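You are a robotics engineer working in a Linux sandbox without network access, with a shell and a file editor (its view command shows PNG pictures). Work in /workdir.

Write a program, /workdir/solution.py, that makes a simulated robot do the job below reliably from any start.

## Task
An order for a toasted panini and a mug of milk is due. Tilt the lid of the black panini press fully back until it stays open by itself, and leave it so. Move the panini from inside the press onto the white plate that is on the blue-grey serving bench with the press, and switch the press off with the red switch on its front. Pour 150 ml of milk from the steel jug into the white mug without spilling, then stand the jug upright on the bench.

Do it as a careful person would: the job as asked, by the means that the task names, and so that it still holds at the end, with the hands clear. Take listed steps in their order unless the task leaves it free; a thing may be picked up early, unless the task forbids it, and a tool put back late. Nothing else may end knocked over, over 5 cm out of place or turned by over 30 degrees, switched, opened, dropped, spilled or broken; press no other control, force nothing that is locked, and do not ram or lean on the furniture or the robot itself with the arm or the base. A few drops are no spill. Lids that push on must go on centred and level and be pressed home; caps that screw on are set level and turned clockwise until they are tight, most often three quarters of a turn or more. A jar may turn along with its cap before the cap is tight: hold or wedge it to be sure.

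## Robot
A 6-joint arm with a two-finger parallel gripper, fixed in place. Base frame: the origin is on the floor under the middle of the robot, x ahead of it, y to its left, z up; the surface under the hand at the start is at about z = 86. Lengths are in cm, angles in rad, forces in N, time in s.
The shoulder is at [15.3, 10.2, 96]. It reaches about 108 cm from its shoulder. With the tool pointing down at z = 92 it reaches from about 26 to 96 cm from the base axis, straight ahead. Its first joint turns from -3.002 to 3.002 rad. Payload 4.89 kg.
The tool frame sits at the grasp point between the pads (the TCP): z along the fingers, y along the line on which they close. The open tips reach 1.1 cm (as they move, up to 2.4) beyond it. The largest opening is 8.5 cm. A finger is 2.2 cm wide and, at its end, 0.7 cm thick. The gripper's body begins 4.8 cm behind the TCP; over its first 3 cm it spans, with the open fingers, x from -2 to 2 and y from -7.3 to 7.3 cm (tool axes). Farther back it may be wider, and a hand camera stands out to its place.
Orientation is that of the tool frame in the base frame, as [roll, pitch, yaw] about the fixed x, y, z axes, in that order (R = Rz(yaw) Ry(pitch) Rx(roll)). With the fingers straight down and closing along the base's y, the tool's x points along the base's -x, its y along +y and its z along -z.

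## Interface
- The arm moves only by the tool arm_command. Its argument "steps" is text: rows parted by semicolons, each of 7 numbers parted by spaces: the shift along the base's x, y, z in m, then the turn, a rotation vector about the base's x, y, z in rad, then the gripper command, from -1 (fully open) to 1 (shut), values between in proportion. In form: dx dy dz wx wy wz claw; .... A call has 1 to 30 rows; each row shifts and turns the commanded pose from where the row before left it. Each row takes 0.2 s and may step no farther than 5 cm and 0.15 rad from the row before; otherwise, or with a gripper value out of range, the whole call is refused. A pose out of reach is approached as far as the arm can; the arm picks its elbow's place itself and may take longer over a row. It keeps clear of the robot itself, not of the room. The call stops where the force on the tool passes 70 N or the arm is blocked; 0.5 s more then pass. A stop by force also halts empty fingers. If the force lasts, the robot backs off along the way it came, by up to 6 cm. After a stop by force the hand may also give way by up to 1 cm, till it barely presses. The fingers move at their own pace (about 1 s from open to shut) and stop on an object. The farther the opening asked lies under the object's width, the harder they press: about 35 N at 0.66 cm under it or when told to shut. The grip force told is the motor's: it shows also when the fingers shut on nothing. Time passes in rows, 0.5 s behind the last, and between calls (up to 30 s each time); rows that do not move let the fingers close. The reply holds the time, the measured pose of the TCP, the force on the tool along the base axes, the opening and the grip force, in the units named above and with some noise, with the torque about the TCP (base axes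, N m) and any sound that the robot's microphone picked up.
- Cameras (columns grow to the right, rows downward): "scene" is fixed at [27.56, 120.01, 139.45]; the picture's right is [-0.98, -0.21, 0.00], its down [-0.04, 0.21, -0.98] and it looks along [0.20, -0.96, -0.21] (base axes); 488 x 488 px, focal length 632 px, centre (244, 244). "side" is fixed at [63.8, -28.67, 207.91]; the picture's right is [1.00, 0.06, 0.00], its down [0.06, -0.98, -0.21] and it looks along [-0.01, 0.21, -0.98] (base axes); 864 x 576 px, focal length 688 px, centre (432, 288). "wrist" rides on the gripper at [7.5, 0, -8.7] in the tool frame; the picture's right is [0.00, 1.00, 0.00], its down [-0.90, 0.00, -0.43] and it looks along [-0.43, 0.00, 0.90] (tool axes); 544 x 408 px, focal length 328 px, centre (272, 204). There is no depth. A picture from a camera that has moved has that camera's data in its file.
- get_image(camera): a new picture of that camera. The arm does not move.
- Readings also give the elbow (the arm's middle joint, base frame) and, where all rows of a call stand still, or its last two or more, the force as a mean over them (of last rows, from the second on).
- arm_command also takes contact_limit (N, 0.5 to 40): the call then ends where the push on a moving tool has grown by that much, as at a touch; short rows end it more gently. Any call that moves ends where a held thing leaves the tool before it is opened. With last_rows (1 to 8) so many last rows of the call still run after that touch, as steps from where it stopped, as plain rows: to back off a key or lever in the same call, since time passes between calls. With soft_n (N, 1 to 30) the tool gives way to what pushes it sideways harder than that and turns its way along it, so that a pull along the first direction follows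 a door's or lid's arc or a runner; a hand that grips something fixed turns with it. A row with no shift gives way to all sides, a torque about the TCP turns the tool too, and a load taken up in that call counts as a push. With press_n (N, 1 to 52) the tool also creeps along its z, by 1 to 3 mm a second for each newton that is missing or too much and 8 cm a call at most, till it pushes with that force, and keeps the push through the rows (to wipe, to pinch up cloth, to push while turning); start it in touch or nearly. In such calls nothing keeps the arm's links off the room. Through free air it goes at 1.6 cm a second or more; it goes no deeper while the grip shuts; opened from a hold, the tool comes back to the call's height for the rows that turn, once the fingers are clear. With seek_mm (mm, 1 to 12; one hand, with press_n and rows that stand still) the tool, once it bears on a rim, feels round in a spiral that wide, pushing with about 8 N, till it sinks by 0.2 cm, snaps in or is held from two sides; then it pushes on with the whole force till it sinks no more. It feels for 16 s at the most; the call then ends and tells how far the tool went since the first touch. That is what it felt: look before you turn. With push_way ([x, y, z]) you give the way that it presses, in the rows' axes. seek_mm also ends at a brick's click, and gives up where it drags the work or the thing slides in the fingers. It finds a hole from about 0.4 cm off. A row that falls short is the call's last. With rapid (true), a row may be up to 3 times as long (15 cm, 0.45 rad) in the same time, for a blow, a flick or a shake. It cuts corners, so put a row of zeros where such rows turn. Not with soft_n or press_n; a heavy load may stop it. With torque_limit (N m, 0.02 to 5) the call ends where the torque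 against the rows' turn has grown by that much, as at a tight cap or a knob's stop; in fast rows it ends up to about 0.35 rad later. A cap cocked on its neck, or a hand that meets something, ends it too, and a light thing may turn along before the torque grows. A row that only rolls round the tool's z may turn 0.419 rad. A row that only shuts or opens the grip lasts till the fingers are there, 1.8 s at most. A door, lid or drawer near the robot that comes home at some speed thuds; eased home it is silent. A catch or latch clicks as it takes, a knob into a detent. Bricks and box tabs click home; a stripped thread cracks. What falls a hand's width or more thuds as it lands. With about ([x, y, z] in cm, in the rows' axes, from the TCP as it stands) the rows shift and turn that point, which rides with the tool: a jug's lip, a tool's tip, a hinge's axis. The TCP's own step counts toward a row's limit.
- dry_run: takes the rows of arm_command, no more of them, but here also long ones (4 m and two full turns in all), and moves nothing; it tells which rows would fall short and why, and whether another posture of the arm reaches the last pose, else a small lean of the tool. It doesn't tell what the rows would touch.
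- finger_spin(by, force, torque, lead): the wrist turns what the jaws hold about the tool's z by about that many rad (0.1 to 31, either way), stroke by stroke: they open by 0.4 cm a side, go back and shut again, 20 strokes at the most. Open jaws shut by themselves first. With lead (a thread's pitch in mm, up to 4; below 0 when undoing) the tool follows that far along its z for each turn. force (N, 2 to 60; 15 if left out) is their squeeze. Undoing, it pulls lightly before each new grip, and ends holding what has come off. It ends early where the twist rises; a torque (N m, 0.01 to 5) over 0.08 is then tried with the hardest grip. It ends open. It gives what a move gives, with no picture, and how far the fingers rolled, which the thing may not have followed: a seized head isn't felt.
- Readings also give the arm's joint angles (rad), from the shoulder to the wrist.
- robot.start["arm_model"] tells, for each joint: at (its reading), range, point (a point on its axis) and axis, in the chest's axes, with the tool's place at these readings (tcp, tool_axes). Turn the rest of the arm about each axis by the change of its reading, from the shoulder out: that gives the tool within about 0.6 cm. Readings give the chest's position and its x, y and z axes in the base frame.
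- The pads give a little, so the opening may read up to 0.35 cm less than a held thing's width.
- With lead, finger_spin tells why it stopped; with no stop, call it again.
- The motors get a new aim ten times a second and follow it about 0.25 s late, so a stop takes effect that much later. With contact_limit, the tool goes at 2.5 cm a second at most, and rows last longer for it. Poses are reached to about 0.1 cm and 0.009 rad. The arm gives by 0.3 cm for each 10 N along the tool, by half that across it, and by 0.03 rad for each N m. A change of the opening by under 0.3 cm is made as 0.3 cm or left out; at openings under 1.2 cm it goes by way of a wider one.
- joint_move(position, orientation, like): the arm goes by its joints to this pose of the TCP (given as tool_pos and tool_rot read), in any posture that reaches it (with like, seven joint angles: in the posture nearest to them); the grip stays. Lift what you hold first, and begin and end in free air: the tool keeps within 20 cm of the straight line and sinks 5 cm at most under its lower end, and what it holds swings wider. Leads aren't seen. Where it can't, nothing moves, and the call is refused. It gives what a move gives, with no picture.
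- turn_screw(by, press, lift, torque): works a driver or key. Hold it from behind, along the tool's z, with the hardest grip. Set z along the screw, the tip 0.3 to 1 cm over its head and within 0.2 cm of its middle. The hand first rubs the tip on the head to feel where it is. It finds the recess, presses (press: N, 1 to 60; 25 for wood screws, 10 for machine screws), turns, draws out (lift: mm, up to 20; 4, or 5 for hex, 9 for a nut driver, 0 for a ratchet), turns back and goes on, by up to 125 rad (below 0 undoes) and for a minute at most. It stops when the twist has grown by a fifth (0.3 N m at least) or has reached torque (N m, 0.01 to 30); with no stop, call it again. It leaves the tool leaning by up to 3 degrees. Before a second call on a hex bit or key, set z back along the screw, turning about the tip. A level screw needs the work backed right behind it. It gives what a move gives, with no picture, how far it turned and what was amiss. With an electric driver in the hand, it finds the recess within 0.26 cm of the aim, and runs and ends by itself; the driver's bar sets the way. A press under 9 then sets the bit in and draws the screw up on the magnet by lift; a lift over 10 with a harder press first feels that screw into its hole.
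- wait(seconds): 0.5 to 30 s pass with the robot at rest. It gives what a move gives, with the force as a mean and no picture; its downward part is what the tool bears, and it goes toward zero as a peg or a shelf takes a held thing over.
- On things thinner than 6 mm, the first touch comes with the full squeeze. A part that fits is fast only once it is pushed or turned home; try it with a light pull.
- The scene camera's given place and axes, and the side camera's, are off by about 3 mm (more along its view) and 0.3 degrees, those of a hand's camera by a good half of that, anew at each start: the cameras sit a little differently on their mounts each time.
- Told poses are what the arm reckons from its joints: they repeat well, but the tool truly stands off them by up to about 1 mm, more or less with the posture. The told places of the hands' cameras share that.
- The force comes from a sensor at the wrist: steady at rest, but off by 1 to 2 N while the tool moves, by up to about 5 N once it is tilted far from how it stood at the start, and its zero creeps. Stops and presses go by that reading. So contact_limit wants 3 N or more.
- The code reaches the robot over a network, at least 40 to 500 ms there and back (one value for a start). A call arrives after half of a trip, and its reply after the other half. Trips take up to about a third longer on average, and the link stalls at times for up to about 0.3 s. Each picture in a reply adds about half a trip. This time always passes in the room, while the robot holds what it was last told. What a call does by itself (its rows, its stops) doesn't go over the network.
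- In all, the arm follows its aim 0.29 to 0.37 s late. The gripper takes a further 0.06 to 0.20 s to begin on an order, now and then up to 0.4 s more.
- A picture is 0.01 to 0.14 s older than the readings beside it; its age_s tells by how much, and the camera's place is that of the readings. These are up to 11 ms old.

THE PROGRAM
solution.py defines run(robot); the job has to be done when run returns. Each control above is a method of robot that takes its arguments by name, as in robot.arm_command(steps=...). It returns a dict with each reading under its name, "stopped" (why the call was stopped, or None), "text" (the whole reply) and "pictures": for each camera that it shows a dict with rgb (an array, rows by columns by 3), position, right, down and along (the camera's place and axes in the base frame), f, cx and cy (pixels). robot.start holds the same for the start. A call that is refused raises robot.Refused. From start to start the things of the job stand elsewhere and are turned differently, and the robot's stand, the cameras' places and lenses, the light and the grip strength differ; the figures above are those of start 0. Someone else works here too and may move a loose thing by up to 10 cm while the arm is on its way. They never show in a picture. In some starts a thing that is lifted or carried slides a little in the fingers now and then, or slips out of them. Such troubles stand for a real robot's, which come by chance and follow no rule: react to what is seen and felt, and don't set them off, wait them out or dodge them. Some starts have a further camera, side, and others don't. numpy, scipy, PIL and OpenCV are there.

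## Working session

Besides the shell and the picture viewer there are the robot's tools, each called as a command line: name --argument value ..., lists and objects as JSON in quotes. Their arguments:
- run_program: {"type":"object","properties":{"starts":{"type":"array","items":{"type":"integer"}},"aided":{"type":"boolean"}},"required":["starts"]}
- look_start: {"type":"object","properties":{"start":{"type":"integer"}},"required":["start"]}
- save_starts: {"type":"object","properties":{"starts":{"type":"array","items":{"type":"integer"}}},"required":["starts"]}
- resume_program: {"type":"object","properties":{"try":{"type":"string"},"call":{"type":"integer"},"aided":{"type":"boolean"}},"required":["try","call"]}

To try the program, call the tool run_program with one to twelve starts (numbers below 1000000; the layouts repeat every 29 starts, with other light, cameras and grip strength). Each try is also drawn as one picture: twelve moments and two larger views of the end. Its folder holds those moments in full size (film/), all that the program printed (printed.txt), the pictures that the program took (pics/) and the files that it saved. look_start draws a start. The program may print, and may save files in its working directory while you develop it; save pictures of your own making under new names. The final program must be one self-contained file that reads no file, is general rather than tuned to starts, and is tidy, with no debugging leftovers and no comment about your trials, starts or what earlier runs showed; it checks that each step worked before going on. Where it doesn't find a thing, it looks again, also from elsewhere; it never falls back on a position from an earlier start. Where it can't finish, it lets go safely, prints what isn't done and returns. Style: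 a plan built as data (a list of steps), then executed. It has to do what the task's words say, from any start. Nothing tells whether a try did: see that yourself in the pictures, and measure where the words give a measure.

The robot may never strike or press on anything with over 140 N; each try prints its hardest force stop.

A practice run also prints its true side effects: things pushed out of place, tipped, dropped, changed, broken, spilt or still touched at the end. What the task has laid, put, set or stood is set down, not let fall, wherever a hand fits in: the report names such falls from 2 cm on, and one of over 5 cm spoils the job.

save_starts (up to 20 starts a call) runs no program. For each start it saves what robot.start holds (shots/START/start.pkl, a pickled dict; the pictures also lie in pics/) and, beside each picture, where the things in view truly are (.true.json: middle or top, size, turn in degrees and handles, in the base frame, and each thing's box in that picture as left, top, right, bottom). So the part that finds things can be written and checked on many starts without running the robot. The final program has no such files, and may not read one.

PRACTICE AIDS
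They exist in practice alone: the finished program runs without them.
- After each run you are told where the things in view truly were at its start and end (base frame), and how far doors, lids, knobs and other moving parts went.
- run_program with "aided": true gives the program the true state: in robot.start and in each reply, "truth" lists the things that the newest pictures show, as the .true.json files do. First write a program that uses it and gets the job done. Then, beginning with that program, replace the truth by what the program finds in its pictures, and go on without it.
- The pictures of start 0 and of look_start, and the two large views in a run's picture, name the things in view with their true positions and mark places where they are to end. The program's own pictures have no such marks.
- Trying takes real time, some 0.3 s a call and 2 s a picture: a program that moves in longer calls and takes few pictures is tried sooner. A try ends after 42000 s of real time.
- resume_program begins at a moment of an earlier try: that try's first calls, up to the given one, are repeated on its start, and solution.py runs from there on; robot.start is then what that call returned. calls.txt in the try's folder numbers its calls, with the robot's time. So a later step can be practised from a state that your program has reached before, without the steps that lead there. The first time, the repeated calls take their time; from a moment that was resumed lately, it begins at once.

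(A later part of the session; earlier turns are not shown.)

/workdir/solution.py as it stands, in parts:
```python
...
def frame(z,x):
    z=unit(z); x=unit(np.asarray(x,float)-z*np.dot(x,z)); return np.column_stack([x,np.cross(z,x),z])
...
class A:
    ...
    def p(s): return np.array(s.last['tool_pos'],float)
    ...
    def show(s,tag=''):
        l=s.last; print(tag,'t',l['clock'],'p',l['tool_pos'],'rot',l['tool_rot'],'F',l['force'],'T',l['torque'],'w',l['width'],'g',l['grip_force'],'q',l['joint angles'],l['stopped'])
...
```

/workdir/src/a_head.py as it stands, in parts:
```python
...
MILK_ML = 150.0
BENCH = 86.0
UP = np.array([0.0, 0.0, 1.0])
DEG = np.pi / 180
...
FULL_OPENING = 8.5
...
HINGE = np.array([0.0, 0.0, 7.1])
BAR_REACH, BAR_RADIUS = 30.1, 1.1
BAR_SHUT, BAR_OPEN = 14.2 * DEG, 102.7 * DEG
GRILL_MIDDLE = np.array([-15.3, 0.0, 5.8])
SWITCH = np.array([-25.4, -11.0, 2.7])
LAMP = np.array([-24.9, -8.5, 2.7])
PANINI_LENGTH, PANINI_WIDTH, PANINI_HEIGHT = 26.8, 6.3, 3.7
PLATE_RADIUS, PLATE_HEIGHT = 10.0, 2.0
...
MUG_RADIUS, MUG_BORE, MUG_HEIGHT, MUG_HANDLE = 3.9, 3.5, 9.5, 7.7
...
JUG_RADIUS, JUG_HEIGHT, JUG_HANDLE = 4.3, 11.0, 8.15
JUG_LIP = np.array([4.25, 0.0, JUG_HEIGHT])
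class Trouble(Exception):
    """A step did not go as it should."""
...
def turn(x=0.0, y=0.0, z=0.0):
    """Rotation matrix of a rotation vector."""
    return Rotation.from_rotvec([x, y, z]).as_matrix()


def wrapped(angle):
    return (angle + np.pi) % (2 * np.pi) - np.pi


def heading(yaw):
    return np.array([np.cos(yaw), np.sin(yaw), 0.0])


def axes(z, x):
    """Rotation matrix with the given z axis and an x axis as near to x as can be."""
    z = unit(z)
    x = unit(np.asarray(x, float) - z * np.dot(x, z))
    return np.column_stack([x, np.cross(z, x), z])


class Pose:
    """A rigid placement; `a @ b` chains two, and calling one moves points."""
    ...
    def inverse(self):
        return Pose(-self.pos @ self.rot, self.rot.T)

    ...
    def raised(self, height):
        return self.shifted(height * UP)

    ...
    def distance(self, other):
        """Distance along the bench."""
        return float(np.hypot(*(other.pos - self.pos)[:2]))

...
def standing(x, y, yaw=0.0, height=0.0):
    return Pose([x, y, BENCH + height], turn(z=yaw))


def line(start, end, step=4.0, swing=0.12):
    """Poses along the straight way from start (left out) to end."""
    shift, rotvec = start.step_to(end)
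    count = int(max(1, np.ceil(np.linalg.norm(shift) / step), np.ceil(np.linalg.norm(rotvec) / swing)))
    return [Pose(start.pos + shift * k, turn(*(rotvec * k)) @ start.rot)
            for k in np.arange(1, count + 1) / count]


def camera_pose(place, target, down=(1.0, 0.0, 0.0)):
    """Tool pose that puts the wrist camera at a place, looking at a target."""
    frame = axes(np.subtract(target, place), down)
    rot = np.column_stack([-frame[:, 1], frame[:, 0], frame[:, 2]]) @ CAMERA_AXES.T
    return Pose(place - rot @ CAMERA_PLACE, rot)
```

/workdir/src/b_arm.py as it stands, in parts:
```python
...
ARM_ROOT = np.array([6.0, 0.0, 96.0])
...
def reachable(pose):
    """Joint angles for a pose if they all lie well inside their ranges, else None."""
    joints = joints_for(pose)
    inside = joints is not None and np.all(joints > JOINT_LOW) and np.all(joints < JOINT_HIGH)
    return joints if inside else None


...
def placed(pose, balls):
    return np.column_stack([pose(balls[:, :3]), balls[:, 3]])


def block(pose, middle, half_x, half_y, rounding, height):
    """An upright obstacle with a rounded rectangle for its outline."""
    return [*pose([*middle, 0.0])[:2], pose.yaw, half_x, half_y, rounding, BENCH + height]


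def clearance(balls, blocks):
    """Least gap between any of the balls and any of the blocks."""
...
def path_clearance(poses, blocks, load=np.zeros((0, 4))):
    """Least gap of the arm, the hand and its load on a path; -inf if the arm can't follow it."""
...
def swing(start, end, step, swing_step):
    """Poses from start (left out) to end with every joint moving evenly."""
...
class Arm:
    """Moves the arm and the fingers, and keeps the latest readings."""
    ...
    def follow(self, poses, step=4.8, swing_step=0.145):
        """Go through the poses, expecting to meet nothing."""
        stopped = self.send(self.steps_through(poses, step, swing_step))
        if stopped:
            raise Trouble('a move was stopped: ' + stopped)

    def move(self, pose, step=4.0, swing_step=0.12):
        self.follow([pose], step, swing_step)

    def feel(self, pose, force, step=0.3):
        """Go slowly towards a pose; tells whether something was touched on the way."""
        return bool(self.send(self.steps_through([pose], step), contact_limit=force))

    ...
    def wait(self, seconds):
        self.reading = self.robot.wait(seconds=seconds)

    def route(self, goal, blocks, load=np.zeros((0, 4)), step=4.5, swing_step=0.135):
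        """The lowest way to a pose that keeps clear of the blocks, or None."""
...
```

View /workdir/view/b.png

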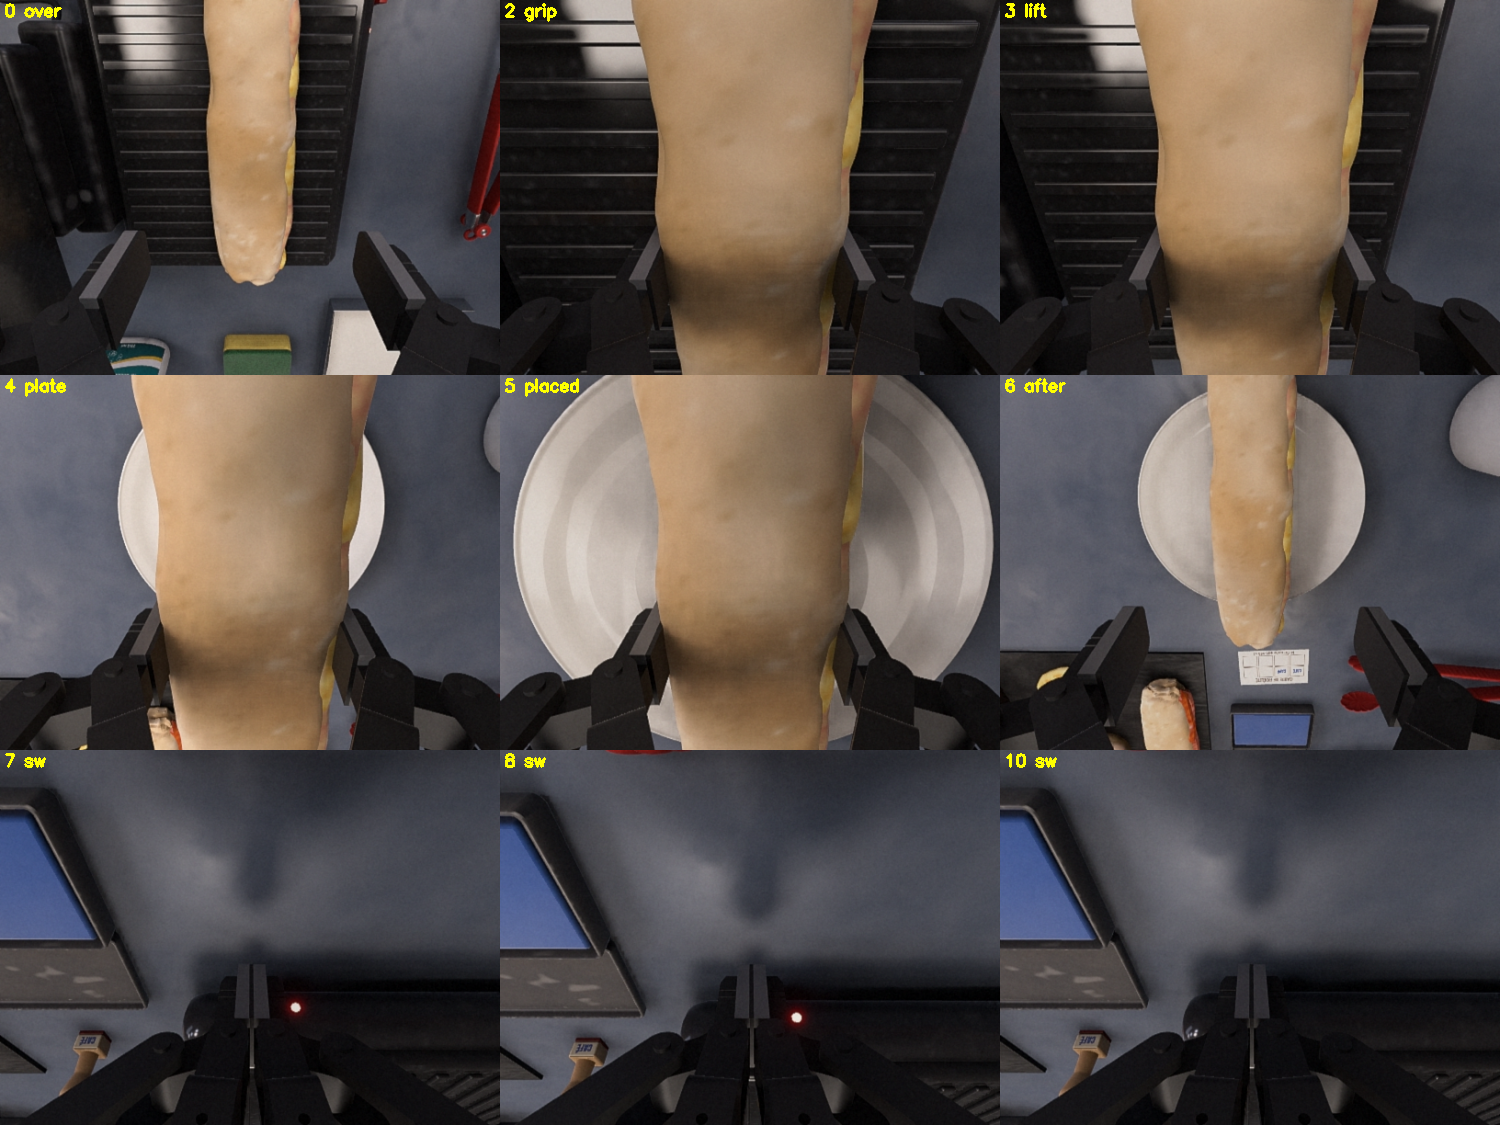

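```bash
cd /workdir; for r in 006_start4 007_start0; do echo "== $r"; sed -n '/^def run/,$p' runs/$r/solution.py; cut -c1-230 runs/$r/printed.txt | head -40; done
```

```text
== 006_start4
def run(robot):
    a=A(robot); T=truth(robot.start)
    piv=np.array(T['panini press lid']['pivot'])+[0,3,0]
    def lid(psi,pitch,r=30.1,back=0):
        psi,pitch=np.radians([psi,pitch]); z=np.array([np.cos(pitch),0,-np.sin(pitch)])
        return piv+r*np.array([-np.cos(psi),0,np.sin(psi)])-back*z,frame(z,[0,-1,0])
    def now(): 
        t=truth(a.last).get('panini press lid',{}); return t.get('now'),t.get('pivot')
    a.go(*lid(14.2,45,back=15)); a.go(*lid(14.2,45,back=7),claw=0.0)
    a.go(*lid(14.2,45),contact_limit=8); a.pic('in','side')
    a.grip(1-2*(2.9)/8.5); a.show('cage')
    a.path([lid(p,45) for p in range(17,61,3)],still=2); a.show(60); print(now())
    for psi,pt in ((65,42),(70,40),(74,38),(78,36),(82,33),(85,30),(88,25),(91,18),(94,12)):
        a.go(*lid(psi,pt,back=.3),step=1,still=2); n=now(); a.last=robot.wait(seconds=2); print(psi,a.last['tool_pos'],a.last['mean force'],a.last['joint angles'],n,now())
    a.pic('e'); a.pic('e','scene')
    a.go(*lid(94,12,back=6)); print(now()); a.last=robot.wait(seconds=3); a.pic('e','side'); print(a.log[-1]['truth'][0])
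cage t 10.8 p [79.11, -9.06, 100.52] rot [-2.354, 0.003, -1.569] F [0.3, -0.4, -1.8] T [0.0, -0.17, 0.07] w 2.88 g 0.0 q [-0.4, 0.408, 0.0, 1.827, 2.983, 1.288, -1.859] None
60 t 14.9 p [92.79, -8.98, 118.91] rot [-2.358, 0.002, -1.576] F [-1.1, -1.4, -3.4] T [0.0, -0.16, 0.11] w 2.88 g 0.7 q [-0.319, 0.562, 0.0, 1.08, 2.4, 1.349, -1.794] None
(55.5, [108.3, -12.0, 93.1])
65 [95.3, -8.99, 120.61] [-0.7, -0.34, -3.65] [-0.312, 0.616, 0.0, 0.983, 2.41, 1.342, -1.787] (61.4, [108.3, -12.0, 93.1]) (61.4, [108.3, -12.0, 93.1])
70 [97.75, -9.0, 121.56] [-0.87, -1.19, -2.91] [-0.305, 0.681, 0.0, 0.878, 2.409, 1.337, -1.77] (66.3, [108.3, -12.0, 93.1]) (66.3, [108.3, -12.0, 93.1])
74 [99.71, -8.97, 122.19] [-0.55, -1.01, -2.66] [-0.3, 0.735, 0.0, 0.789, 2.409, 1.335, -1.756] (70.2, [108.3, -12.0, 93.1]) (70.2, [108.3, -12.0, 93.1])
78 [101.85, -9.01, 122.76] [0.03, -0.68, -3.44] [-0.291, 0.801, 0.0, 0.682, 2.405, 1.339, -1.747] (74.4, [108.3, -12.0, 93.1]) (74.4, [108.3, -12.0, 93.1])
82 [103.81, -9.0, 123.04] [-0.11, -0.9, -2.13] [-0.288, 0.864, 0.0, 0.597, 2.436, 1.332, -1.73] (78.0, [108.3, -12.0, 93.1]) (78.0, [108.3, -12.0, 93.1])
85 [105.51, -9.02, 123.28] [0.31, -1.17, -2.28] [-0.286, 0.925, 0.0, 0.508, 2.459, 1.321, -1.719] (81.3, [108.3, -12.0, 93.1]) (81.3, [108.3, -12.0, 93.1])
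88 [106.92, -8.95, 123.32] [0.99, -0.97, -1.75] [-0.281, 0.969, 0.0, 0.489, 2.576, 1.318, -1.688] (86.5, [108.3, -12.0, 93.1]) (86.5, [108.3, -12.0, 93.1])
91 [108.57, -9.05, 123.3] [1.36, -2.08, -1.34] [-0.281, 1.044, 0.0, 0.431, 2.726, 1.302, -1.66] (90.6, [108.3, -12.0, 93.1]) (90.6, [108.3, -12.0, 93.1])
94 [110.08, -9.01, 123.11] [0.87, -1.06, -2.31] [-0.278, 1.148, 0.0, 0.293, 2.791, 1.3, -1.632] (100.0, [108.3, -12.0, 93.1]) (100.0, [108.3, -12.0, 93.1])
(100.0, [108.3, -12.0, 93.1])
{'name': 'panini press lid', 'centre': [112.8, -12.0, 106.1], 'handles': [[115.0, -12.0, 122.5]], 'moves': 'turns', 'axis': [0.0, 1.0, 0.0], 'pivot': [108.3, -12.0, 93.1], 'now': 100.0, 'shut_open': [0.0, 100.0]}
== 007_start0
def run(robot):
    a=A(robot); T=truth(robot.start)
    piv=np.array(T['panini press lid']['pivot']); pl=np.array(T['side plate']['centre']); sw=np.array(T['panini press switch']['centre'])
    def lid(psi,pitch,r=30.1,back=0):
        psi,pitch=np.radians([psi,pitch]); z=np.array([np.cos(pitch),0,-np.sin(pitch)])
        return piv+r*np.array([-np.cos(psi),0,np.sin(psi)])-back*z,frame(z,[0,-1,0])
    a.go(*lid(14.2,45,back=15)); a.go(*lid(14.2,45,back=7),claw=0.0)
    a.go(*lid(14.2,45),contact_limit=8)
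    a.grip(cl(2.9))
    a.path([lid(p,45) for p in range(17,61,3)])
    a.path([lid(psi,pt) for psi,pt in ((65,44),(70,43),(74,42),(78,40),(82,38),(85,37),(88,35),(91,32),(94,29),(97,26),(100,22))],step=.7)
    a.go(*lid(100,22,back=8))
    pan=piv+[-15.3,0,.5]; R=frame([0,0,-1],[0,-1,0])
    a.go(pan+[-8,0,24],R,claw=-1); a.go(pan+[0,0,14],R); a.pic('over'); a.go(pan+[0,0,.5],contact_limit=5); a.show('down'); a.pic('down')
    w=7.2
    while w>4.5:
        a.grip(cl(w),2); a.show('%.1f'%w)
        if a.last['grip_force']>3.5: break
        w-=.31
    a.pic('grip')
    a.last=robot.wait(seconds=1.5); print(a.last['mean force'])
    a.go(a.p+[0,0,3],step=1); a.show('lift'); a.last=robot.wait(seconds=1.5); print(a.last['mean force']); a.pic('lift')
    a.go(a.p+[0,0,4]); R=frame([0,0,-1],[-1,0,0]); a.go(pl+[0,0,14],R); a.show('over plate'); a.pic('plate')
    a.go(pl+[0,0,5]); a.go(pl+[0,0,0],contact_limit=3,step=.3); a.show('placed'); a.pic('placed')
    a.grip(-1); a.go(a.p+[0,0,15]); a.pic('after')
    t=np.radians(22); R=frame([np.sin(t),0,-np.cos(t)],[-1,0,0])
    a.go(sw+[-5,0,18],R,claw=1); a.go(sw+[-4,0,3]); a.pic('sw'); a.show()
    tip=R@[-1.1,0,2.4]
    a.go(sw+[-2,0,.6]-tip); a.pic('sw'); a.show()
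    a.go(sw+[.6,0,.6]-tip,contact_limit=8,step=.15); a.show('press'); a.pic('sw'); print(a.log[-1]['truth'])
    a.go(sw+[-4,0,3]); a.pic('sw')
down t 36.1 p [88.03, -1.97, 94.14] rot [3.14, 0.002, -1.572] F [0.1, 0.1, 0.6] T [0.01, 0.02, 0.01] w 8.47 g 0.1 q [-0.188, 0.859, 0.0, 0.85, 1.707, 1.569, -1.759] None
7.2 t 38.0 p [88.02, -1.97, 94.14] rot [3.138, 0.002, -1.572] F [-0.1, 0.1, 0.5] T [-0.01, 0.0, 0.02] w 7.3 g 0.0 q [-0.188, 0.859, 0.0, 0.85, 1.707, 1.569, -1.759] None
6.9 t 39.3 p [88.02, -1.97, 94.14] rot [3.138, 0.002, -1.572] F [-0.1, 0.0, 0.7] T [0.01, -0.01, 0.01] w 6.95 g 0.0 q [-0.188, 0.859, 0.0, 0.85, 1.707, 1.569, -1.759] None
6.6 t 40.5 p [88.02, -1.97, 94.14] rot [3.138, 0.002, -1.572] F [-0.2, 0.1, 0.6] T [0.0, -0.01, 0.01] w 6.57 g 0.1 q [-0.188, 0.859, 0.0, 0.85, 1.705, 1.569, -1.759] None
6.3 t 41.7 p [88.02, -1.97, 94.14] rot [3.138, 0.002, -1.572] F [-0.2, -0.2, 0.7] T [0.03, 0.01, 0.01] w 6.27 g 0.6 q [-0.188, 0.859, 0.0, 0.85, 1.705, 1.569, -1.759] None
6.0 t 43.0 p [88.01, -1.97, 94.16] rot [3.138, 0.002, -1.572] F [-0.4, -0.1, 0.5] T [0.0, -0.04, 0.03] w 6.19 g 8.6 q [-0.188, 0.859, 0.0, 0.85, 1.705, 1.569, -1.759] None
[-0.06, -0.15, 0.96]
lift t 46.9 p [87.98, -1.94, 97.11] rot [3.138, 0.002, -1.572] F [0.0, -0.1, -2.8] T [0.03, -0.03, 0.01] w 6.19 g 9.4 q [-0.188, 0.848, 0.0, 0.794, 1.639, 1.569, -1.759] None
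[0.07, -0.12, -2.53]
over plate t 54.1 p [41.18, -28.46, 100.99] rot [3.14, 0.007, -3.14] F [0.7, -0.1, -2.2] T [0.03, 0.11, 0.04] w 6.19 g 8.7 q [-0.984, -0.091, 0.0, 2.004, 1.915, 1.562, -0.986] None
EXTRA {'stopped in row 9': "the force on the tool changed by as much as was asked; the commanded pose now lies on the row's line, as far along as the tool got"}
STOP stopped in row 9: the force on the tool changed by as much as was asked; the commanded pose now lies on the row's line, as far along as the tool got
placed t 58.2 p [41.18, -28.38, 90.16] rot [-3.135, 0.0, -3.14] F [0.5, -0.1, -1.5] T [0.01, 0.04, 0.03] w 6.19 g 8.6 q [-0.977, 0.051, 0.0, 2.183, 2.241, 1.574, -0.979] stopped in row 9: the force on the tool changed by as much a
 t 66.2 p [73.9, -13.01, 91.74] rot [3.14, 0.379, -3.14] F [-1.2, 0.5, 0.8] T [-0.07, -0.13, -0.01] w 0.0 g 25.6 q [-0.442, 0.442, 0.0, 1.775, 2.56, 1.41, -0.415] None
 t 67.6 p [73.93, -13.01, 91.14] rot [3.14, 0.379, -3.14] F [-1.1, 0.7, 1.1] T [-0.1, -0.11, -0.01] w 0.0 g 25.8 q [-0.442, 0.45, 0.0, 1.78, 2.574, 1.41, -0.415] None
EXTRA {'heard': 'click', 'stopped in row 16': "the force on the tool changed by as much as was asked; the commanded pose now lies on the row's line, as far along as the tool got"}
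STOP stopped in row 16: the force on the tool changed by as much as was asked; the commanded pose now lies on the row's line, as far along as the tool got
press t 71.7 p [75.76, -13.04, 91.1] rot [3.14, 0.379, -3.14] F [-1.3, 0.2, 0.4] T [-0.02, -0.17, -0.01] w 0.0 g 25.5 q [-0.429, 0.487, 0.0, 1.724, 2.557, 1.414, -0.403] stopped in row 16: the force on the tool changed by as much 
[{'name': 'panini press lid', 'centre': [107.8, -2.0, 106.1], 'handles': [[110.0, -2.0, 122.5]], 'moves': 'turns', 'axis': [0.0, 1.0, 0.0], 'pivot': [103.4, -2.0, 93.1], 'now': 100.0, 'shut_open': [0.0, 100.0]}, {'name': 'cheese p
```

```bash
cd /workdir; cat > src/c_milk.py <<'E'
# ---------------------------------------------------------------- the milk

# Inside of the jug: heights over its base, and the radius at each.
JUG_INSIDE = np.array([[0.3, 1.5, 5.6, 10.0, 11.0], [4.0, 4.2, 3.8, 3.27, 3.35]])
POUR_SILL = np.array([4.25, 0.0, 11.0])


def jug_bore(height):
    return np.interp(height, *JUG_INSIDE)


def milk_under(point, tilt=0.0):
    """Millilitres in the tilted jug when the milk's surface goes through a point of it."""
    edges = np.linspace(JUG_INSIDE[0, 0], JUG_HEIGHT, 401)
    heights = (edges[1:] + edges[:-1]) / 2
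    radii = jug_bore(heights)
    shore = point[0] + (heights - point[2]) / np.tan(max(tilt, 1e-6))
    half = np.arccos(np.clip(shore / radii, -1, 1))
    return float(np.sum(radii ** 2 * (half - np.sin(half) * np.cos(half))) * (edges[1] - edges[0]))


def tilt_that_leaves(millilitres):
    """The tilt at which the jug keeps this much and no more."""
    tilts = np.arange(95, 15, -1.0) * DEG
    return float(np.interp(millilitres, [milk_under(POUR_SILL, tilt) for tilt in tilts], tilts))


def pouring_pose(mug, direction, lift, ready, tilt):
    """Pose of the jug at a tilt: its lip comes in over the mug by the tilt `ready`."""
    gap = np.interp(tilt, [10 * DEG, ready], [MUG_RADIUS + 1.4, 1.3])
    wall_room = ((MUG_RADIUS - gap) * np.cos(tilt) + 0.3) / max(np.sin(tilt), 0.1)
    camera_room = 3.5 - 6.7 * np.cos(tilt)
    height = max(lift + JUG_HEIGHT * np.cos(tilt), MUG_HEIGHT + max(2.2, wall_room, camera_room))
    rot = turn(z=direction) @ turn(y=tilt)
    return Pose(mug.pos - gap * heading(direction) + height * UP - rot @ JUG_LIP, rot)


E
cat > src/e_job.py <<'E'
# ---------------------------------------------------------------- the job

def ring_of_balls(radius, height, size, count=12):
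    return [[*(radius * heading(angle))[:2], height, size] for angle in np.arange(count) * 2 * np.pi / count]


# Balls that cover the things that are carried, each in its own frame.
LOADS = {
    None: np.zeros((0, 4)),
    'panini': np.array([[x, y, PANINI_HEIGHT / 2, PANINI_HEIGHT / 2]
                        for x in np.linspace(-11.6, 11.6, 9) for y in (-1.4, 1.4)]),
    'jug': np.array(ring_of_balls(3.8, 0.5, 0.5) + ring_of_balls(3.4, 4.0, 0.7) + ring_of_balls(3.0, 8.0, 0.6)
                    + [[-5.5, 0, 3.8, 0.9], [-7.2, 0, 5.5, 0.9], [-7.3, 0, 8.0, 0.9], [-5.5, 0, 9.0, 0.9]]),
}

# The tool in the frames of the things it takes. On the jug the fingers straddle the
# body and the rim wedges between their links, so that the jug cannot swing.
PANINI_GRIP = Pose([0.0, 0.0, 2.3], axes(-UP, [1, 0, 0]))
JUG_GRIP = Pose([0.0, 0.0, 7.0], axes([np.sin(20 * DEG), 0, -np.cos(20 * DEG)], [1, 0, 0]))

# Camera places (x, y, height over the bench) for looking over the bench.
SURVEYS = (((46, -26, 45), (46, 0, 45), (46, 26, 45)),
           ((36, 36, 40), (56, 36, 40), (56, 12, 40), (36, 12, 40),
            (36, -12, 40), (56, -12, 40), (56, -36, 40), (36, -36, 40)))
AROUND = ((0, 0), (0, 0), (9, 0), (0, 9), (-9, 0), (0, -9))


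class Job:
    """What is known of the scene, and the steps that change it."""

    def __init__(self, robot):
        self.robot = robot
        self.arm = Arm(robot)
        self.things = {}
        self.lid_up = False
        self.held = None
        self.grasp = Pose()
        self.milk_at_first = None
        self.milk_left = None

    # -- getting about

    def blocks(self, without=()):
        """Obstacles on the bench."""
        known = {name: pose for name, pose in self.things.items() if name != self.held and name not in without}
        found = []
        if 'press' in known:
            press = known['press']
            found += [block(press, (-11.7, 0), 13.2, 15, 0, 7), block(press, (-10, 0), 35, 80, 0, 3.3),
                      block(press, (3, 0), 5, 15, 0, 38) if self.lid_up else block(press, (-15, 0), 15.5, 15, 0, 16)]
        if 'plate' in known:
            found += [block(known['plate'], (0, 0), 0, 0, PLATE_RADIUS, PLATE_HEIGHT)]
        if 'panini' in known:
            top = known['panini'].pos[2] - BENCH + PANINI_HEIGHT
            found += [block(known['panini'], (0, 0), PANINI_LENGTH / 2 - 2, PANINI_WIDTH / 2 - 2, 2, top)]
        if 'mug' in known:
            found += [block(known['mug'], (0, 0), 0, 0, MUG_RADIUS, MUG_HEIGHT),
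                      block(known['mug'], (MUG_HANDLE - 2.7, 0), 2, 0, 0.8, MUG_HEIGHT - 1)]
        if 'jug' in known:
            found += [block(known['jug'], (0, 0), 0, 0, JUG_RADIUS, JUG_HEIGHT),
                      block(known['jug'], (2.8 - JUG_HANDLE, 0), 2, 0, 0.8, JUG_HEIGHT - 1)]
        return found

    def load(self):
        return placed(self.grasp, LOADS[self.held])

    def holding_at(self, pose):
        """The tool pose that puts the held thing at a pose."""
        return pose @ self.grasp.inverse()

    def travel(self, goal):
        pace = (2.5, 0.09) if self.held else (4.5, 0.135)
        way = self.arm.route(goal, self.blocks(), self.load(), *pace)
        if way is None:
            raise Trouble('there is no free way to %s' % np.round(goal.pos))
        self.arm.follow(way)

    # -- looking

    def look(self):
        return View(self.robot.get_image(camera='wrist')['pictures']['wrist'], self.arm.pose, self.arm.width,
                    self.held, self.grasp)

    def look_from(self, poses):
        """A view from the first of these poses that the arm can take, or None."""
        for pose in poses:
            if path_clearance([pose], self.blocks(), self.load()) > 1.5:
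                self.travel(pose)
                return self.look()
        return None

    def viewpoints(self, name, place):
        """Tool poses, best first, from which a thing at this place shows well."""
        if name == 'press':
            return [camera_pose(place + [-back, 0, height], place + [-22, 0, 6])
                    for back, height in ((38, 42), (42, 40), (46, 38))]
        if name == 'panini':
            yaw = self.things['panini'].yaw
            return [camera_pose(place + lean * heading(yaw + flip) + (height - place[2]) * UP, place, -heading(yaw + flip))
                    for height in (121, 118, 115) for lean in (8, 12) for flip in self.by_ease(yaw, place)]
        if self.held:
            rot = turn(z=(self.arm.pose @ self.grasp).yaw)
            stand_off, height = (rot @ [-11, 0, 0], 13.5) if self.held == 'jug' else (0, 13.5)
            return [self.holding_at(Pose(place + stand_off + height * UP, rot))]
        height = 40 if name == 'plate' else 30
        return [camera_pose(place + [back, 0, height], place + [1.5, 0, 6]) for back in (0, 4, -4)]

    def by_ease(self, yaw, place):
        """The two ways round (0, pi) of a hand along this yaw, the less twisted first."""
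        inward = np.arctan2(-place[1], ARM_ROOT[0] - place[0])
        return sorted((0.0, np.pi), key=lambda flip: abs(wrapped(yaw + flip - inward - 0.2)))

    def spot(self, name, view, reach):
        """Look for a thing in one view, within reach of its last place; keeps and returns what is found."""
        found = FINDERS[name]([view], self.things[name], reach, self.things)
        if found is not None:
            self.things[name] = found
        return found

    def locate(self, name):
        """Find a thing anew from close by: where it was, else around there, else anywhere."""
        for shift in AROUND:
            last = self.things[name]
            view = self.look_from(self.viewpoints(name, last.pos + [*shift, 0]))
            found = self.spot(name, view, 14.0) if view else None
            if found is not None and found.distance(last) < 1.5:
                return found
        if not self.held:
            del self.things[name]
            self.survey()
            view = self.look_from(self.viewpoints(name, self.things[name].pos))
            if view and self.spot(name, view, 5.0) is not None:
                return self.things[name]
        raise Trouble('the %s was not found' % name)

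    def survey(self):
        """Look over the bench until the press, the plate, the mug and the jug are known."""
        if self.arm.pose.pos[2] < BENCH + 30:
            self.arm.move(self.arm.pose.raised(min(15.0, BENCH + 30 - self.arm.pose.pos[2])))
        for places, side in zip(SURVEYS, (0, -12)):
            if self.arm.pose.pos[1] > 0:
                places = places[::-1]
            views = [self.look_from([camera_pose(BENCH * UP + place, [*place[:2], BENCH])]) for place in places]
            views = [view for view in views if view]
            for name in ('plate', 'mug', 'jug'):
                if name not in self.things:
                    self.note(name, FINDERS[name](views, standing(45, 0), 55.0, self.things))
            if 'press' not in self.things:
                view = self.look_from(self.viewpoints('press', standing(100, side - 4).pos))
                self.note('press', view and find_press([view], standing(100, side - 4), 20.0, self.things))
            missing = [name for name in ('press', 'plate', 'mug', 'jug') if name not in self.things]
            if not missing:
                return
        raise Trouble('not found: ' + ', '.join(missing))

    def note(self, name, pose):
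        if pose is not None:
            self.things[name] = pose

    # -- the lid

    def at_bar(self, angle, pitch):
        """Tool pose with the lid's bar between the fingers, the hand pitched down by `pitch`."""
        press = self.things['press']
        along = np.clip(press.inverse()(ARM_ROOT)[1], -4, 4)
        place = HINGE + [-BAR_REACH * np.cos(angle), along, BAR_REACH * np.sin(angle)]
        return press @ Pose(place, axes([np.cos(pitch), 0, -np.sin(pitch)], [0, -1, 0]))

    def lid_arc(self):
        """Tool poses that lead the bar up and over, flattening the hand as its reach runs out."""
        poses, pitch = [], 45 * DEG
        for degrees in [*range(17, 60, 3), *np.arange(60, 100.1, 1.25)]:
            pitch = min(pitch, np.interp(degrees, [60, 78, 88, 100], [45, 40, 35, 22]) * DEG)
            while pitch > 10 * DEG and reachable(self.at_bar(degrees * DEG, pitch)) is None:
                pitch -= DEG
            if pitch <= 10 * DEG:
                break
            poses.append(self.at_bar(degrees * DEG, pitch))
        return poses

    def open_lid(self):
        self.locate('press')
        start, arc = self.at_bar(BAR_SHUT, 45 * DEG), self.lid_arc()
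        self.arm.opening = 4.6
        self.travel(start @ Pose([0, 0, -9]))
        self.arm.move(start @ Pose([0, 0, -4.5]))
        if self.arm.feel(start, 8):
            self.arm.move(start @ Pose([0, 0, -9]))
            raise Trouble("the fingers did not get round the lid's bar")
        # The bar rides loosely between the fingers; a firm grip would drag the press.
        self.arm.grip(2 * BAR_RADIUS + 0.7)
        self.arm.follow(arc)
        self.arm.wait(1)
        self.arm.move(arc[-1] @ Pose([0, 0, -8]), step=2)
        self.lid_up = True
        self.arm.opening = FULL_OPENING

    def lid_is_open(self):
        press = self.things['press']
        view = self.look_from([camera_pose(press([-back, 0, 40]), press([-6, 0, 12])) for back in (40, 44)])
        self.lid_up = lid_stands_open(view, press)
        return self.lid_up

    # -- the panini

    def take_panini(self):
        if 'panini' not in self.things:
            self.things['panini'] = self.things['press'] @ Pose(GRILL_MIDDLE, turn(z=np.pi / 2))
        panini = self.locate('panini')
        grips = [panini @ Pose(rot=turn(z=flip)) for flip in self.by_ease(panini.yaw, panini.pos)]
        grips = [pose for pose in grips if path_clearance([pose @ PANINI_GRIP], self.blocks(['panini', 'plate'])) > -1]
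        if not grips:
            raise Trouble('the panini lies where the hand cannot take it')
        panini = self.things['panini'] = grips[0]
        grip = panini @ PANINI_GRIP
        self.travel(grip.raised(8))
        seen = self.spot('panini', self.look(), 6.0)
        if seen is None or seen.distance(panini) > 1.5:
            raise Trouble('the panini has moved')
        self.arm.move(grip.raised(3))
        if self.arm.feel(grip, 4, step=0.5) and self.arm.pose.pos[2] > grip.pos[2] + 1:
            self.arm.move(grip.raised(8))
            raise Trouble('the fingers came down on something')
        self.squeeze_gently()
        self.held, self.grasp = 'panini', self.arm.pose.inverse() @ panini
        self.arm.move(self.arm.pose.raised(3), step=0.8)
        self.check_panini_held()

    def squeeze_gently(self):
        """Close on the panini just enough to carry it."""
        for opening in PANINI_WIDTH - np.arange(0.15, 1.0, 0.1):
            self.arm.grip(opening + 0.6)
            self.arm.grip(opening)
            self.arm.wait(0.5)
            if self.arm.squeeze > 4.0:
                return
        raise Trouble('the fingers did not find the panini')

    def check_panini_held(self):
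        if self.arm.squeeze < 1.5:
            self.things['panini'] = self.arm.pose @ self.grasp
            self.held = None
            raise Trouble('the panini slipped from the fingers')

    def on_plate(self):
        """The panini's pose on the plate that leaves the most room and needs the least turn."""
        plate, now = self.things['plate'], (self.arm.pose @ self.grasp).yaw
        others = self.blocks(['plate', 'press'])

        def merit(pose):
            if reachable(self.holding_at(pose)) is None or reachable(self.holding_at(pose.raised(12))) is None:
                return -np.inf
            room = path_clearance([self.holding_at(pose)], others, self.load())
            spare = clearance(placed(pose, LOADS['panini']), self.blocks(['plate']))
            return min(room, 3) * 4 + min(spare, 12) - 2 * abs(wrapped(pose.yaw - now))

        return max((Pose(plate.pos + 1.8 * UP, turn(z=now + k * 15 * DEG)) for k in range(-8, 9)), key=merit)

    def put_panini(self):
        for _ in range(4):
            goal = self.holding_at(self.on_plate())
            self.travel(goal.raised(11))
            self.check_panini_held()
            self.locate('plate')
            if self.holding_at(self.on_plate()).distance(goal) > 1.5:
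                continue
            plate = self.things['plate']
            goal = self.holding_at(self.on_plate())
            self.arm.move(goal.raised(3), step=2)
            self.check_panini_held()
            seen = self.spot('plate', self.look(), 4.0)
            if seen is not None and seen.distance(plate) < 1.0:
                break
            self.arm.move(goal.raised(11), step=2)
        else:
            raise Trouble('the plate did not stay where it was seen')
        self.arm.feel(goal.raised(-1.2), 3)
        self.release()

    def release(self):
        """Let go of what is held where it is, and draw the hand up."""
        self.things[self.held] = self.arm.pose @ self.grasp
        self.held, self.grasp = None, Pose()
        self.arm.grip(FULL_OPENING)
        self.arm.move(self.arm.pose.raised(2), step=0.7)
        self.arm.move(self.arm.pose.raised(7), step=2.5)

    def serve_panini(self):
        if self.held != 'panini':
            self.locate('plate')
            self.take_panini()
        self.put_panini()

    def panini_is_served(self):
        panini = self.locate('panini')
        plate = self.spot('plate', self.look(), 14.0) or self.locate('plate')
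        return panini.distance(plate) < 3.5

    # -- the switch

    def see_lamp(self):
        """The lit lamp's place beside the switch, or None if it is dark."""
        press = self.things['press']
        for back in (14, 19):
            view = self.look_from([camera_pose(press(LAMP + [-back, 0, 24]), press(LAMP + [-1, 0, 0]))])
            lamp = find_lamp(view, press)
            if lamp is not None:
                return lamp
        return None

    def switch_off(self):
        lamp, press = self.see_lamp(), self.things['press']
        if lamp is None:
            lamp = press(LAMP)
        rocker = Pose(lamp, press.rot) @ Pose(SWITCH - LAMP)
        rot = axes([np.sin(22 * DEG), 0, -np.cos(22 * DEG)], [-1, 0, 0])
        tip = rot @ [-1.1, 0, 2.4]
        before, pressed = (rocker @ Pose([x, 0, 0.6] - tip, rot) for x in (-2.0, 0.7))
        self.arm.opening = 0.0
        self.travel(before.raised(12))
        self.arm.move(before.raised(2), step=3)
        self.arm.move(before, step=1)
        self.arm.feel(pressed, 8, step=0.15)
        self.arm.move(before, step=1)
        self.arm.move(before.raised(12), step=3)
        self.arm.opening = FULL_OPENING

    def press_is_off(self):
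        return self.see_lamp() is None

    # -- the jug

    def take_jug(self):
        jug = self.locate('jug')
        # The body is round, so the hand may sit a little askew where its last joint needs that.
        for skew in (0, 4, -4, 8, -8, 12, -12):
            offset = Pose(rot=turn(z=skew * DEG)) @ JUG_GRIP
            if path_clearance([(jug @ offset).raised(h) for h in (8, 4, 0)], self.blocks(['jug'])) > 0.3:
                break
        else:
            raise Trouble('the jug stands where the hand cannot take it')
        self.travel((jug @ offset).raised(8))
        seen = self.spot('jug', self.look(), 3.0)
        if seen is None or seen.distance(jug) > 0.8:
            raise Trouble('the jug has moved')
        jug = self.things['jug'] = Pose(seen.pos, jug.rot)
        grip = jug @ offset
        self.arm.move(grip.raised(6), step=2)
        touched = self.arm.feel(grip.raised(1), 3, step=0.5) or self.arm.feel(grip.raised(-0.7), 3, step=0.25)
        if not touched or self.arm.pose.pos[2] > grip.pos[2] + 0.15:
            self.arm.move(grip.raised(8), step=2)
            raise Trouble('the fingers did not settle round the jug')
        self.arm.grip(0.0)
        self.held, self.grasp = 'jug', self.arm.pose.inverse() @ jug
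        self.jug_home = jug
        self.arm.move(self.arm.pose.raised(2.2), step=0.6)
        self.arm.wait(1)
        self.read_jug()

    def read_jug(self):
        """See how the upright jug sits in the hand and how much it holds."""
        view = self.look()
        self.grasp = self.seat_of_jug(view)
        self.milk_left = milk_in_jug(view, view.tool @ self.grasp)
        if self.milk_at_first is None:
            self.milk_at_first = self.milk_left

    def seat_of_jug(self, view):
        return jug_in_hand(view, self.grasp)

    def carries(self, start, goal):
        """(cost, poses) of the ways on which the upright jug might be carried, cheapest first."""
        along = (goal.pos - start.pos) * [1, 1, 0]
        across = np.cross(UP, along) / max(np.linalg.norm(along), 1e-6)
        short = wrapped(goal.yaw - start.yaw)
        options = [(1.5 * height + abs(bulge) / 4 + 2 * abs(spin), height, bulge, spin)
                   for height in (2.0, 4.5, 7.0, 12.5) for bulge in (0, 7, -7, 14, -14)
                   for spin in (short, short - np.sign(short) * 2 * np.pi)]
        for cost, height, bulge, spin in sorted(options):
            count = int(max(np.hypot(np.linalg.norm(along), 2.4 * bulge) / 1.6, abs(spin) / 0.07)) + 4
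            shares = np.linspace(0, 1, count + 1)
            shares = shares - np.sin(2 * np.pi * shares) / (4 * np.pi)
            way = [standing(*(start.pos + k * along + bulge * np.sin(np.pi * k) * across)[:2], start.yaw + k * spin, height)
                   for k in shares]
            yield cost, line(start, way[0], 1.2) + way[1:] + line(way[-1], goal, 1.2)

    def plan_carry(self, goal, budget=np.inf):
        """Cost and tool poses of the best free way for the jug to a pose."""
        start, blocks, load = self.arm.pose @ self.grasp, self.blocks(), self.load()
        ends = [path_clearance([self.holding_at(pose)], blocks, load) for pose in (start, goal)]
        wanted = min(2.0, *ends) - 0.4
        for cost, way in self.carries(start, goal):
            if cost >= budget:
                break
            poses = [self.holding_at(pose) for pose in way]
            if path_clearance(poses[::2] + poses[-1:], blocks, load) >= wanted > -np.inf:
                return cost, poses
        return np.inf, None

    def plan_pour(self, ready, last):
        """The direction to pour in, the jug's height before it tilts, and the way there."""
        mug, blocks, load = self.things['mug'], self.blocks(), self.load()
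        toward = np.arctan2(*(mug.pos - (self.arm.pose @ self.grasp).pos)[1::-1])
        best = (np.inf, None)
        for aside in sorted(np.arange(-180, 180, 10) * DEG, key=abs):
            for lift in (2.0, 4.5, 7.0):
                jugs = [pouring_pose(mug, toward + aside, lift, ready, tilt) for tilt in np.linspace(0, last, 16)]
                poses = [self.holding_at(jug) for jug in jugs]
                if path_clearance(poses, blocks, load) < 0.4:
                    continue
                room = path_clearance(poses, self.blocks(['mug']), load)
                handle = abs(wrapped(toward + aside + np.pi - mug.yaw))
                cost = 1.5 * lift + 2 * abs(aside) + 4 * max(0.0, 2.5 - room) + 20 * max(0.0, 1.2 - handle)
                more, way = self.plan_carry(jugs[0], best[0] - cost)
                if cost + more < best[0]:
                    best = (cost + more, (toward + aside, lift, way))
        if best[1] is None:
            raise Trouble('there is no free way to pour into the mug')
        return best[1]

    def bring_jug_to_mug(self, ready, last):
        """Carry the jug to where it starts to tilt, following the mug if that has been moved."""
        for _ in range(4):
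            mug = self.things['mug']
            direction, lift, way = self.plan_pour(ready, last)
            self.arm.follow(way)
            self.arm.wait(1)
            view = self.look()
            self.grasp = self.seat_of_jug(view)
            seen = self.spot('mug', view, 3.0)
            if seen is not None and seen.distance(mug) < 0.8:
                return direction, lift
            self.locate('mug')
        raise Trouble('the mug did not stay where it was seen')

    def tilt_jug(self, direction, lift, ready, first, last, rate):
        tilts = np.linspace(first, last, int(np.ceil(abs(last - first) / rate)) + 1)
        self.arm.follow([self.holding_at(pouring_pose(self.things['mug'], direction, lift, ready, tilt))
                         for tilt in tilts[1:]])

    def pour_milk(self):
        if self.held != 'jug':
            self.locate('mug')
            self.take_jug()
        ready = tilt_that_leaves(self.milk_left) - 8 * DEG
        last = tilt_that_leaves(self.milk_at_first - MILK_ML)
        direction, lift = self.bring_jug_to_mug(ready, last + 3 * DEG)
        self.tilt_jug(direction, lift, ready, 0.0, ready, 2 * DEG)
        view = self.look()
        self.tilt_jug(direction, lift, ready, ready, last, DEG)
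        self.arm.wait(3)
        self.tilt_jug(direction, lift, ready, last, ready, 1.5 * DEG)
        self.arm.wait(1)
        self.tilt_jug(direction, lift, ready, ready, 0.0, 2 * DEG)
        self.arm.wait(2)
        self.read_jug()

    def milk_is_poured(self):
        return True

    def stand_jug(self):
        cost, way = self.plan_carry(self.jug_home.raised(2))
        if way is None:
            raise Trouble('there is no free way back for the jug')
        self.arm.follow(way)
        self.grasp = self.seat_of_jug(self.look())
        self.arm.feel(self.holding_at(self.jug_home.raised(-0.8)), 4, step=0.25)
        self.release()

    def jug_stands(self):
        return self.locate('jug') is not None

    def withdraw(self):
        self.travel(camera_pose(np.array([46.0, 0.0, BENCH + 45]), [46.0, 0.0, BENCH]))


Step = namedtuple('Step', 'what act check tries')

PLAN = [
    Step('find the things on the bench', Job.survey, None, 2),
    Step('tilt the lid fully back', Job.open_lid, Job.lid_is_open, 3),
    Step('move the panini onto the plate', Job.serve_panini, Job.panini_is_served, 6),
    Step('switch the press off', Job.switch_off, Job.press_is_off, 3),
    Step('pour the milk into the mug', Job.pour_milk, Job.milk_is_poured, 6),
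    Step('stand the jug on the bench', Job.stand_jug, Job.jug_stands, 3),
    Step('take the hand clear', Job.withdraw, None, 2),
]


def attempt(job, step):
    """Do a step until its check passes; tells whether it did."""
    for _ in range(step.tries):
        try:
            step.act(job)
            if step.check is None or step.check(job):
                return True
            print('not yet done: %s' % step.what)
        except (Trouble, job.robot.Refused) as trouble:
            print('%s: %s' % (step.what, trouble))
    return False


def run(robot):
    job = Job(robot)
    for index, step in enumerate(PLAN):
        if not attempt(job, step):
            print('NOT DONE: ' + '; '.join(later.what for later in PLAN[index:]))
            return
        print('done: ' + step.what)
E
cat > dev/stub_vision.py <<'E'
class View:
    def __init__(s,picture,tool,width,held=None,grasp=None):
        s.P=picture; s.tool=tool; s.width=width; s.held=held; s.grasp=grasp
def _f(name):
    return lambda views,near,reach,things: (lambda p: p if p is not None and p.distance(near)<reach else None)(true_pose(name))
FINDERS={n:_f(n) for n in ('press','plate','mug','jug','panini')}
find_press=FINDERS['press']
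def lid_stands_open(view,press): return TRUTH['panini press lid']['now']>95
def find_lamp(view,press): return true_pose('press')(LAMP) if TRUTH['panini press switch']['now']>0 else None
def jug_in_hand(view,grasp): return grasp
def milk_in_jug(view,jug): return 260.
E
cat > dev/hook.py <<'E'

# ======== development only
import pickle, sys, time
TRUTH={}; LOG=[]
def true_pose(name,T=None):
    T=TRUTH if T is None else T
    t=T.get({'press':'panini press lid','plate':'side plate','mug':'mug','jug':'steel milk jug','panini':'cheese panini'}[name])
    if t is None: return None
    if name=='press': return standing(*t['pivot'][:2])
    yaw=t['yaw']*DEG; c=np.array(t['centre'],float)
    if name=='plate': return standing(*c[:2])
    if name=='panini': return Pose(c-1.85*UP,turn(z=yaw+np.pi/2))
    c=c-1.9*heading(yaw)
    return standing(*c[:2],yaw+(np.pi if name=='jug' else 0))
class Spy:
    def __init__(s,r): s._r=r; s.start=r.start; s.Refused=r.Refused; s._see(r.start); s.clock=0
    def _see(s,rep):
        for t in rep.get('truth') or []: TRUTH[t['name']]=t
    def __getattr__(s,n):
        f=getattr(s._r,n)
        def g(**k):
            rep=f(**k); s._see(rep); s.clock=rep.get('clock',s.clock)
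            if rep.get('heard'): print('   heard',rep['heard'],s.clock)
            if rep.get('stopped'): print('   stop',s.clock,rep['stopped'][:48],rep['tool_pos'],rep['force'])
            if 'short' in rep.get('text','') and n=='arm_command': print('   SHORT',s.clock,rep['text'][:300])
            return rep
        return g
_look=Job.look
def look(self):
    f=sys._getframe(1); names=[]
    while f and f.f_code.co_name not in ('attempt','run'):
        n=f.f_code.co_name
        if n=='locate': n+=':'+f.f_locals['name']
        if n not in('look_from','<listcomp>'): names.append(n)
        f=f.f_back
    pic=self.robot.get_image(camera='wrist')['pictures']['wrist']
    keep={k:TRUTH[k] for k in ('panini press lid','side plate','mug','steel milk jug','cheese panini','panini press switch') if k in TRUTH}
    LOG.append(dict(tag='<'.join(names),P=pic,p=self.arm.pose.pos,R=self.arm.pose.rot,width=self.arm.width,held=self.held,grasp=(self.grasp.pos,self.grasp.rot),truth=keep,clock=self.robot.clock,
                    things={k:(v.pos,v.rot) for k,v in self.things.items()},squeeze=self.arm.squeeze))
    with open('log.pkl','ab') as o: pickle.dump(LOG.pop(),o)
    return View(pic,self.arm.pose,self.arm.width,self.held,self.grasp)
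Job.look=look
def _trace(cls,name,show=lambda self,r:''):
    f=getattr(cls,name)
    def g(self,*a,**k):
        r=f(self,*a,**k); print('  ',name,self.robot.clock,show(self,r)); return r
    setattr(cls,name,g)
_trace(Job,'squeeze_gently',lambda s,r:(round(s.arm.opening,2),s.arm.width,s.arm.squeeze))
_trace(Job,'check_panini_held',lambda s,r:(s.arm.width,s.arm.squeeze,s.arm.reading['force']))
_trace(Job,'read_jug',lambda s,r:(s.arm.width,s.arm.squeeze,'milk',round(s.milk_left,1),round(s.milk_at_first-s.milk_left,1),s.grasp.inverse().pos.round(2)))
_trace(Job,'plan_pour',lambda s,r:(round(r[0]/DEG),r[1],len(r[2]),round(max((p@s.grasp).pos[2] for p in r[2])-86,1)))
_run=run
def run(robot):
    _run(Spy(robot))
E
cat > dev/collect.py <<'E'

def _extra(self):
    m=self.things['mug'].pos
    for off in ([0,0,27],[6,0,25],[0,7,25],[-6,-3,25]):
        self.look_from([camera_pose(m+off,m+[1.5,0,6])])
PLAN.insert(-1,Step('extra',_extra,None,1))
_pm=Job.pour_milk
def _pour(self):
    _pm(self); self.locate('mug')
PLAN[4]=PLAN[4]._replace(act=_pour)
E
cat src/a_head.py src/b_arm.py src/c_milk.py dev/stub_vision.py src/e_job.py dev/hook.py dev/collect.py > solution.py
python3 - <<'E'
exec(open('/workdir/solution.py').read())
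for t in range(40,91,5): print(t,round(milk_under(POUR_SILL,t*DEG)),end='; ')
print(milk_under([0,0,5.6]))
E
```

```text
40 342; 45 311; 50 272; 55 223; 60 174; 65 129; 70 89; 75 54; 80 27; 85 7; 90 0; 269.4862369590416
```

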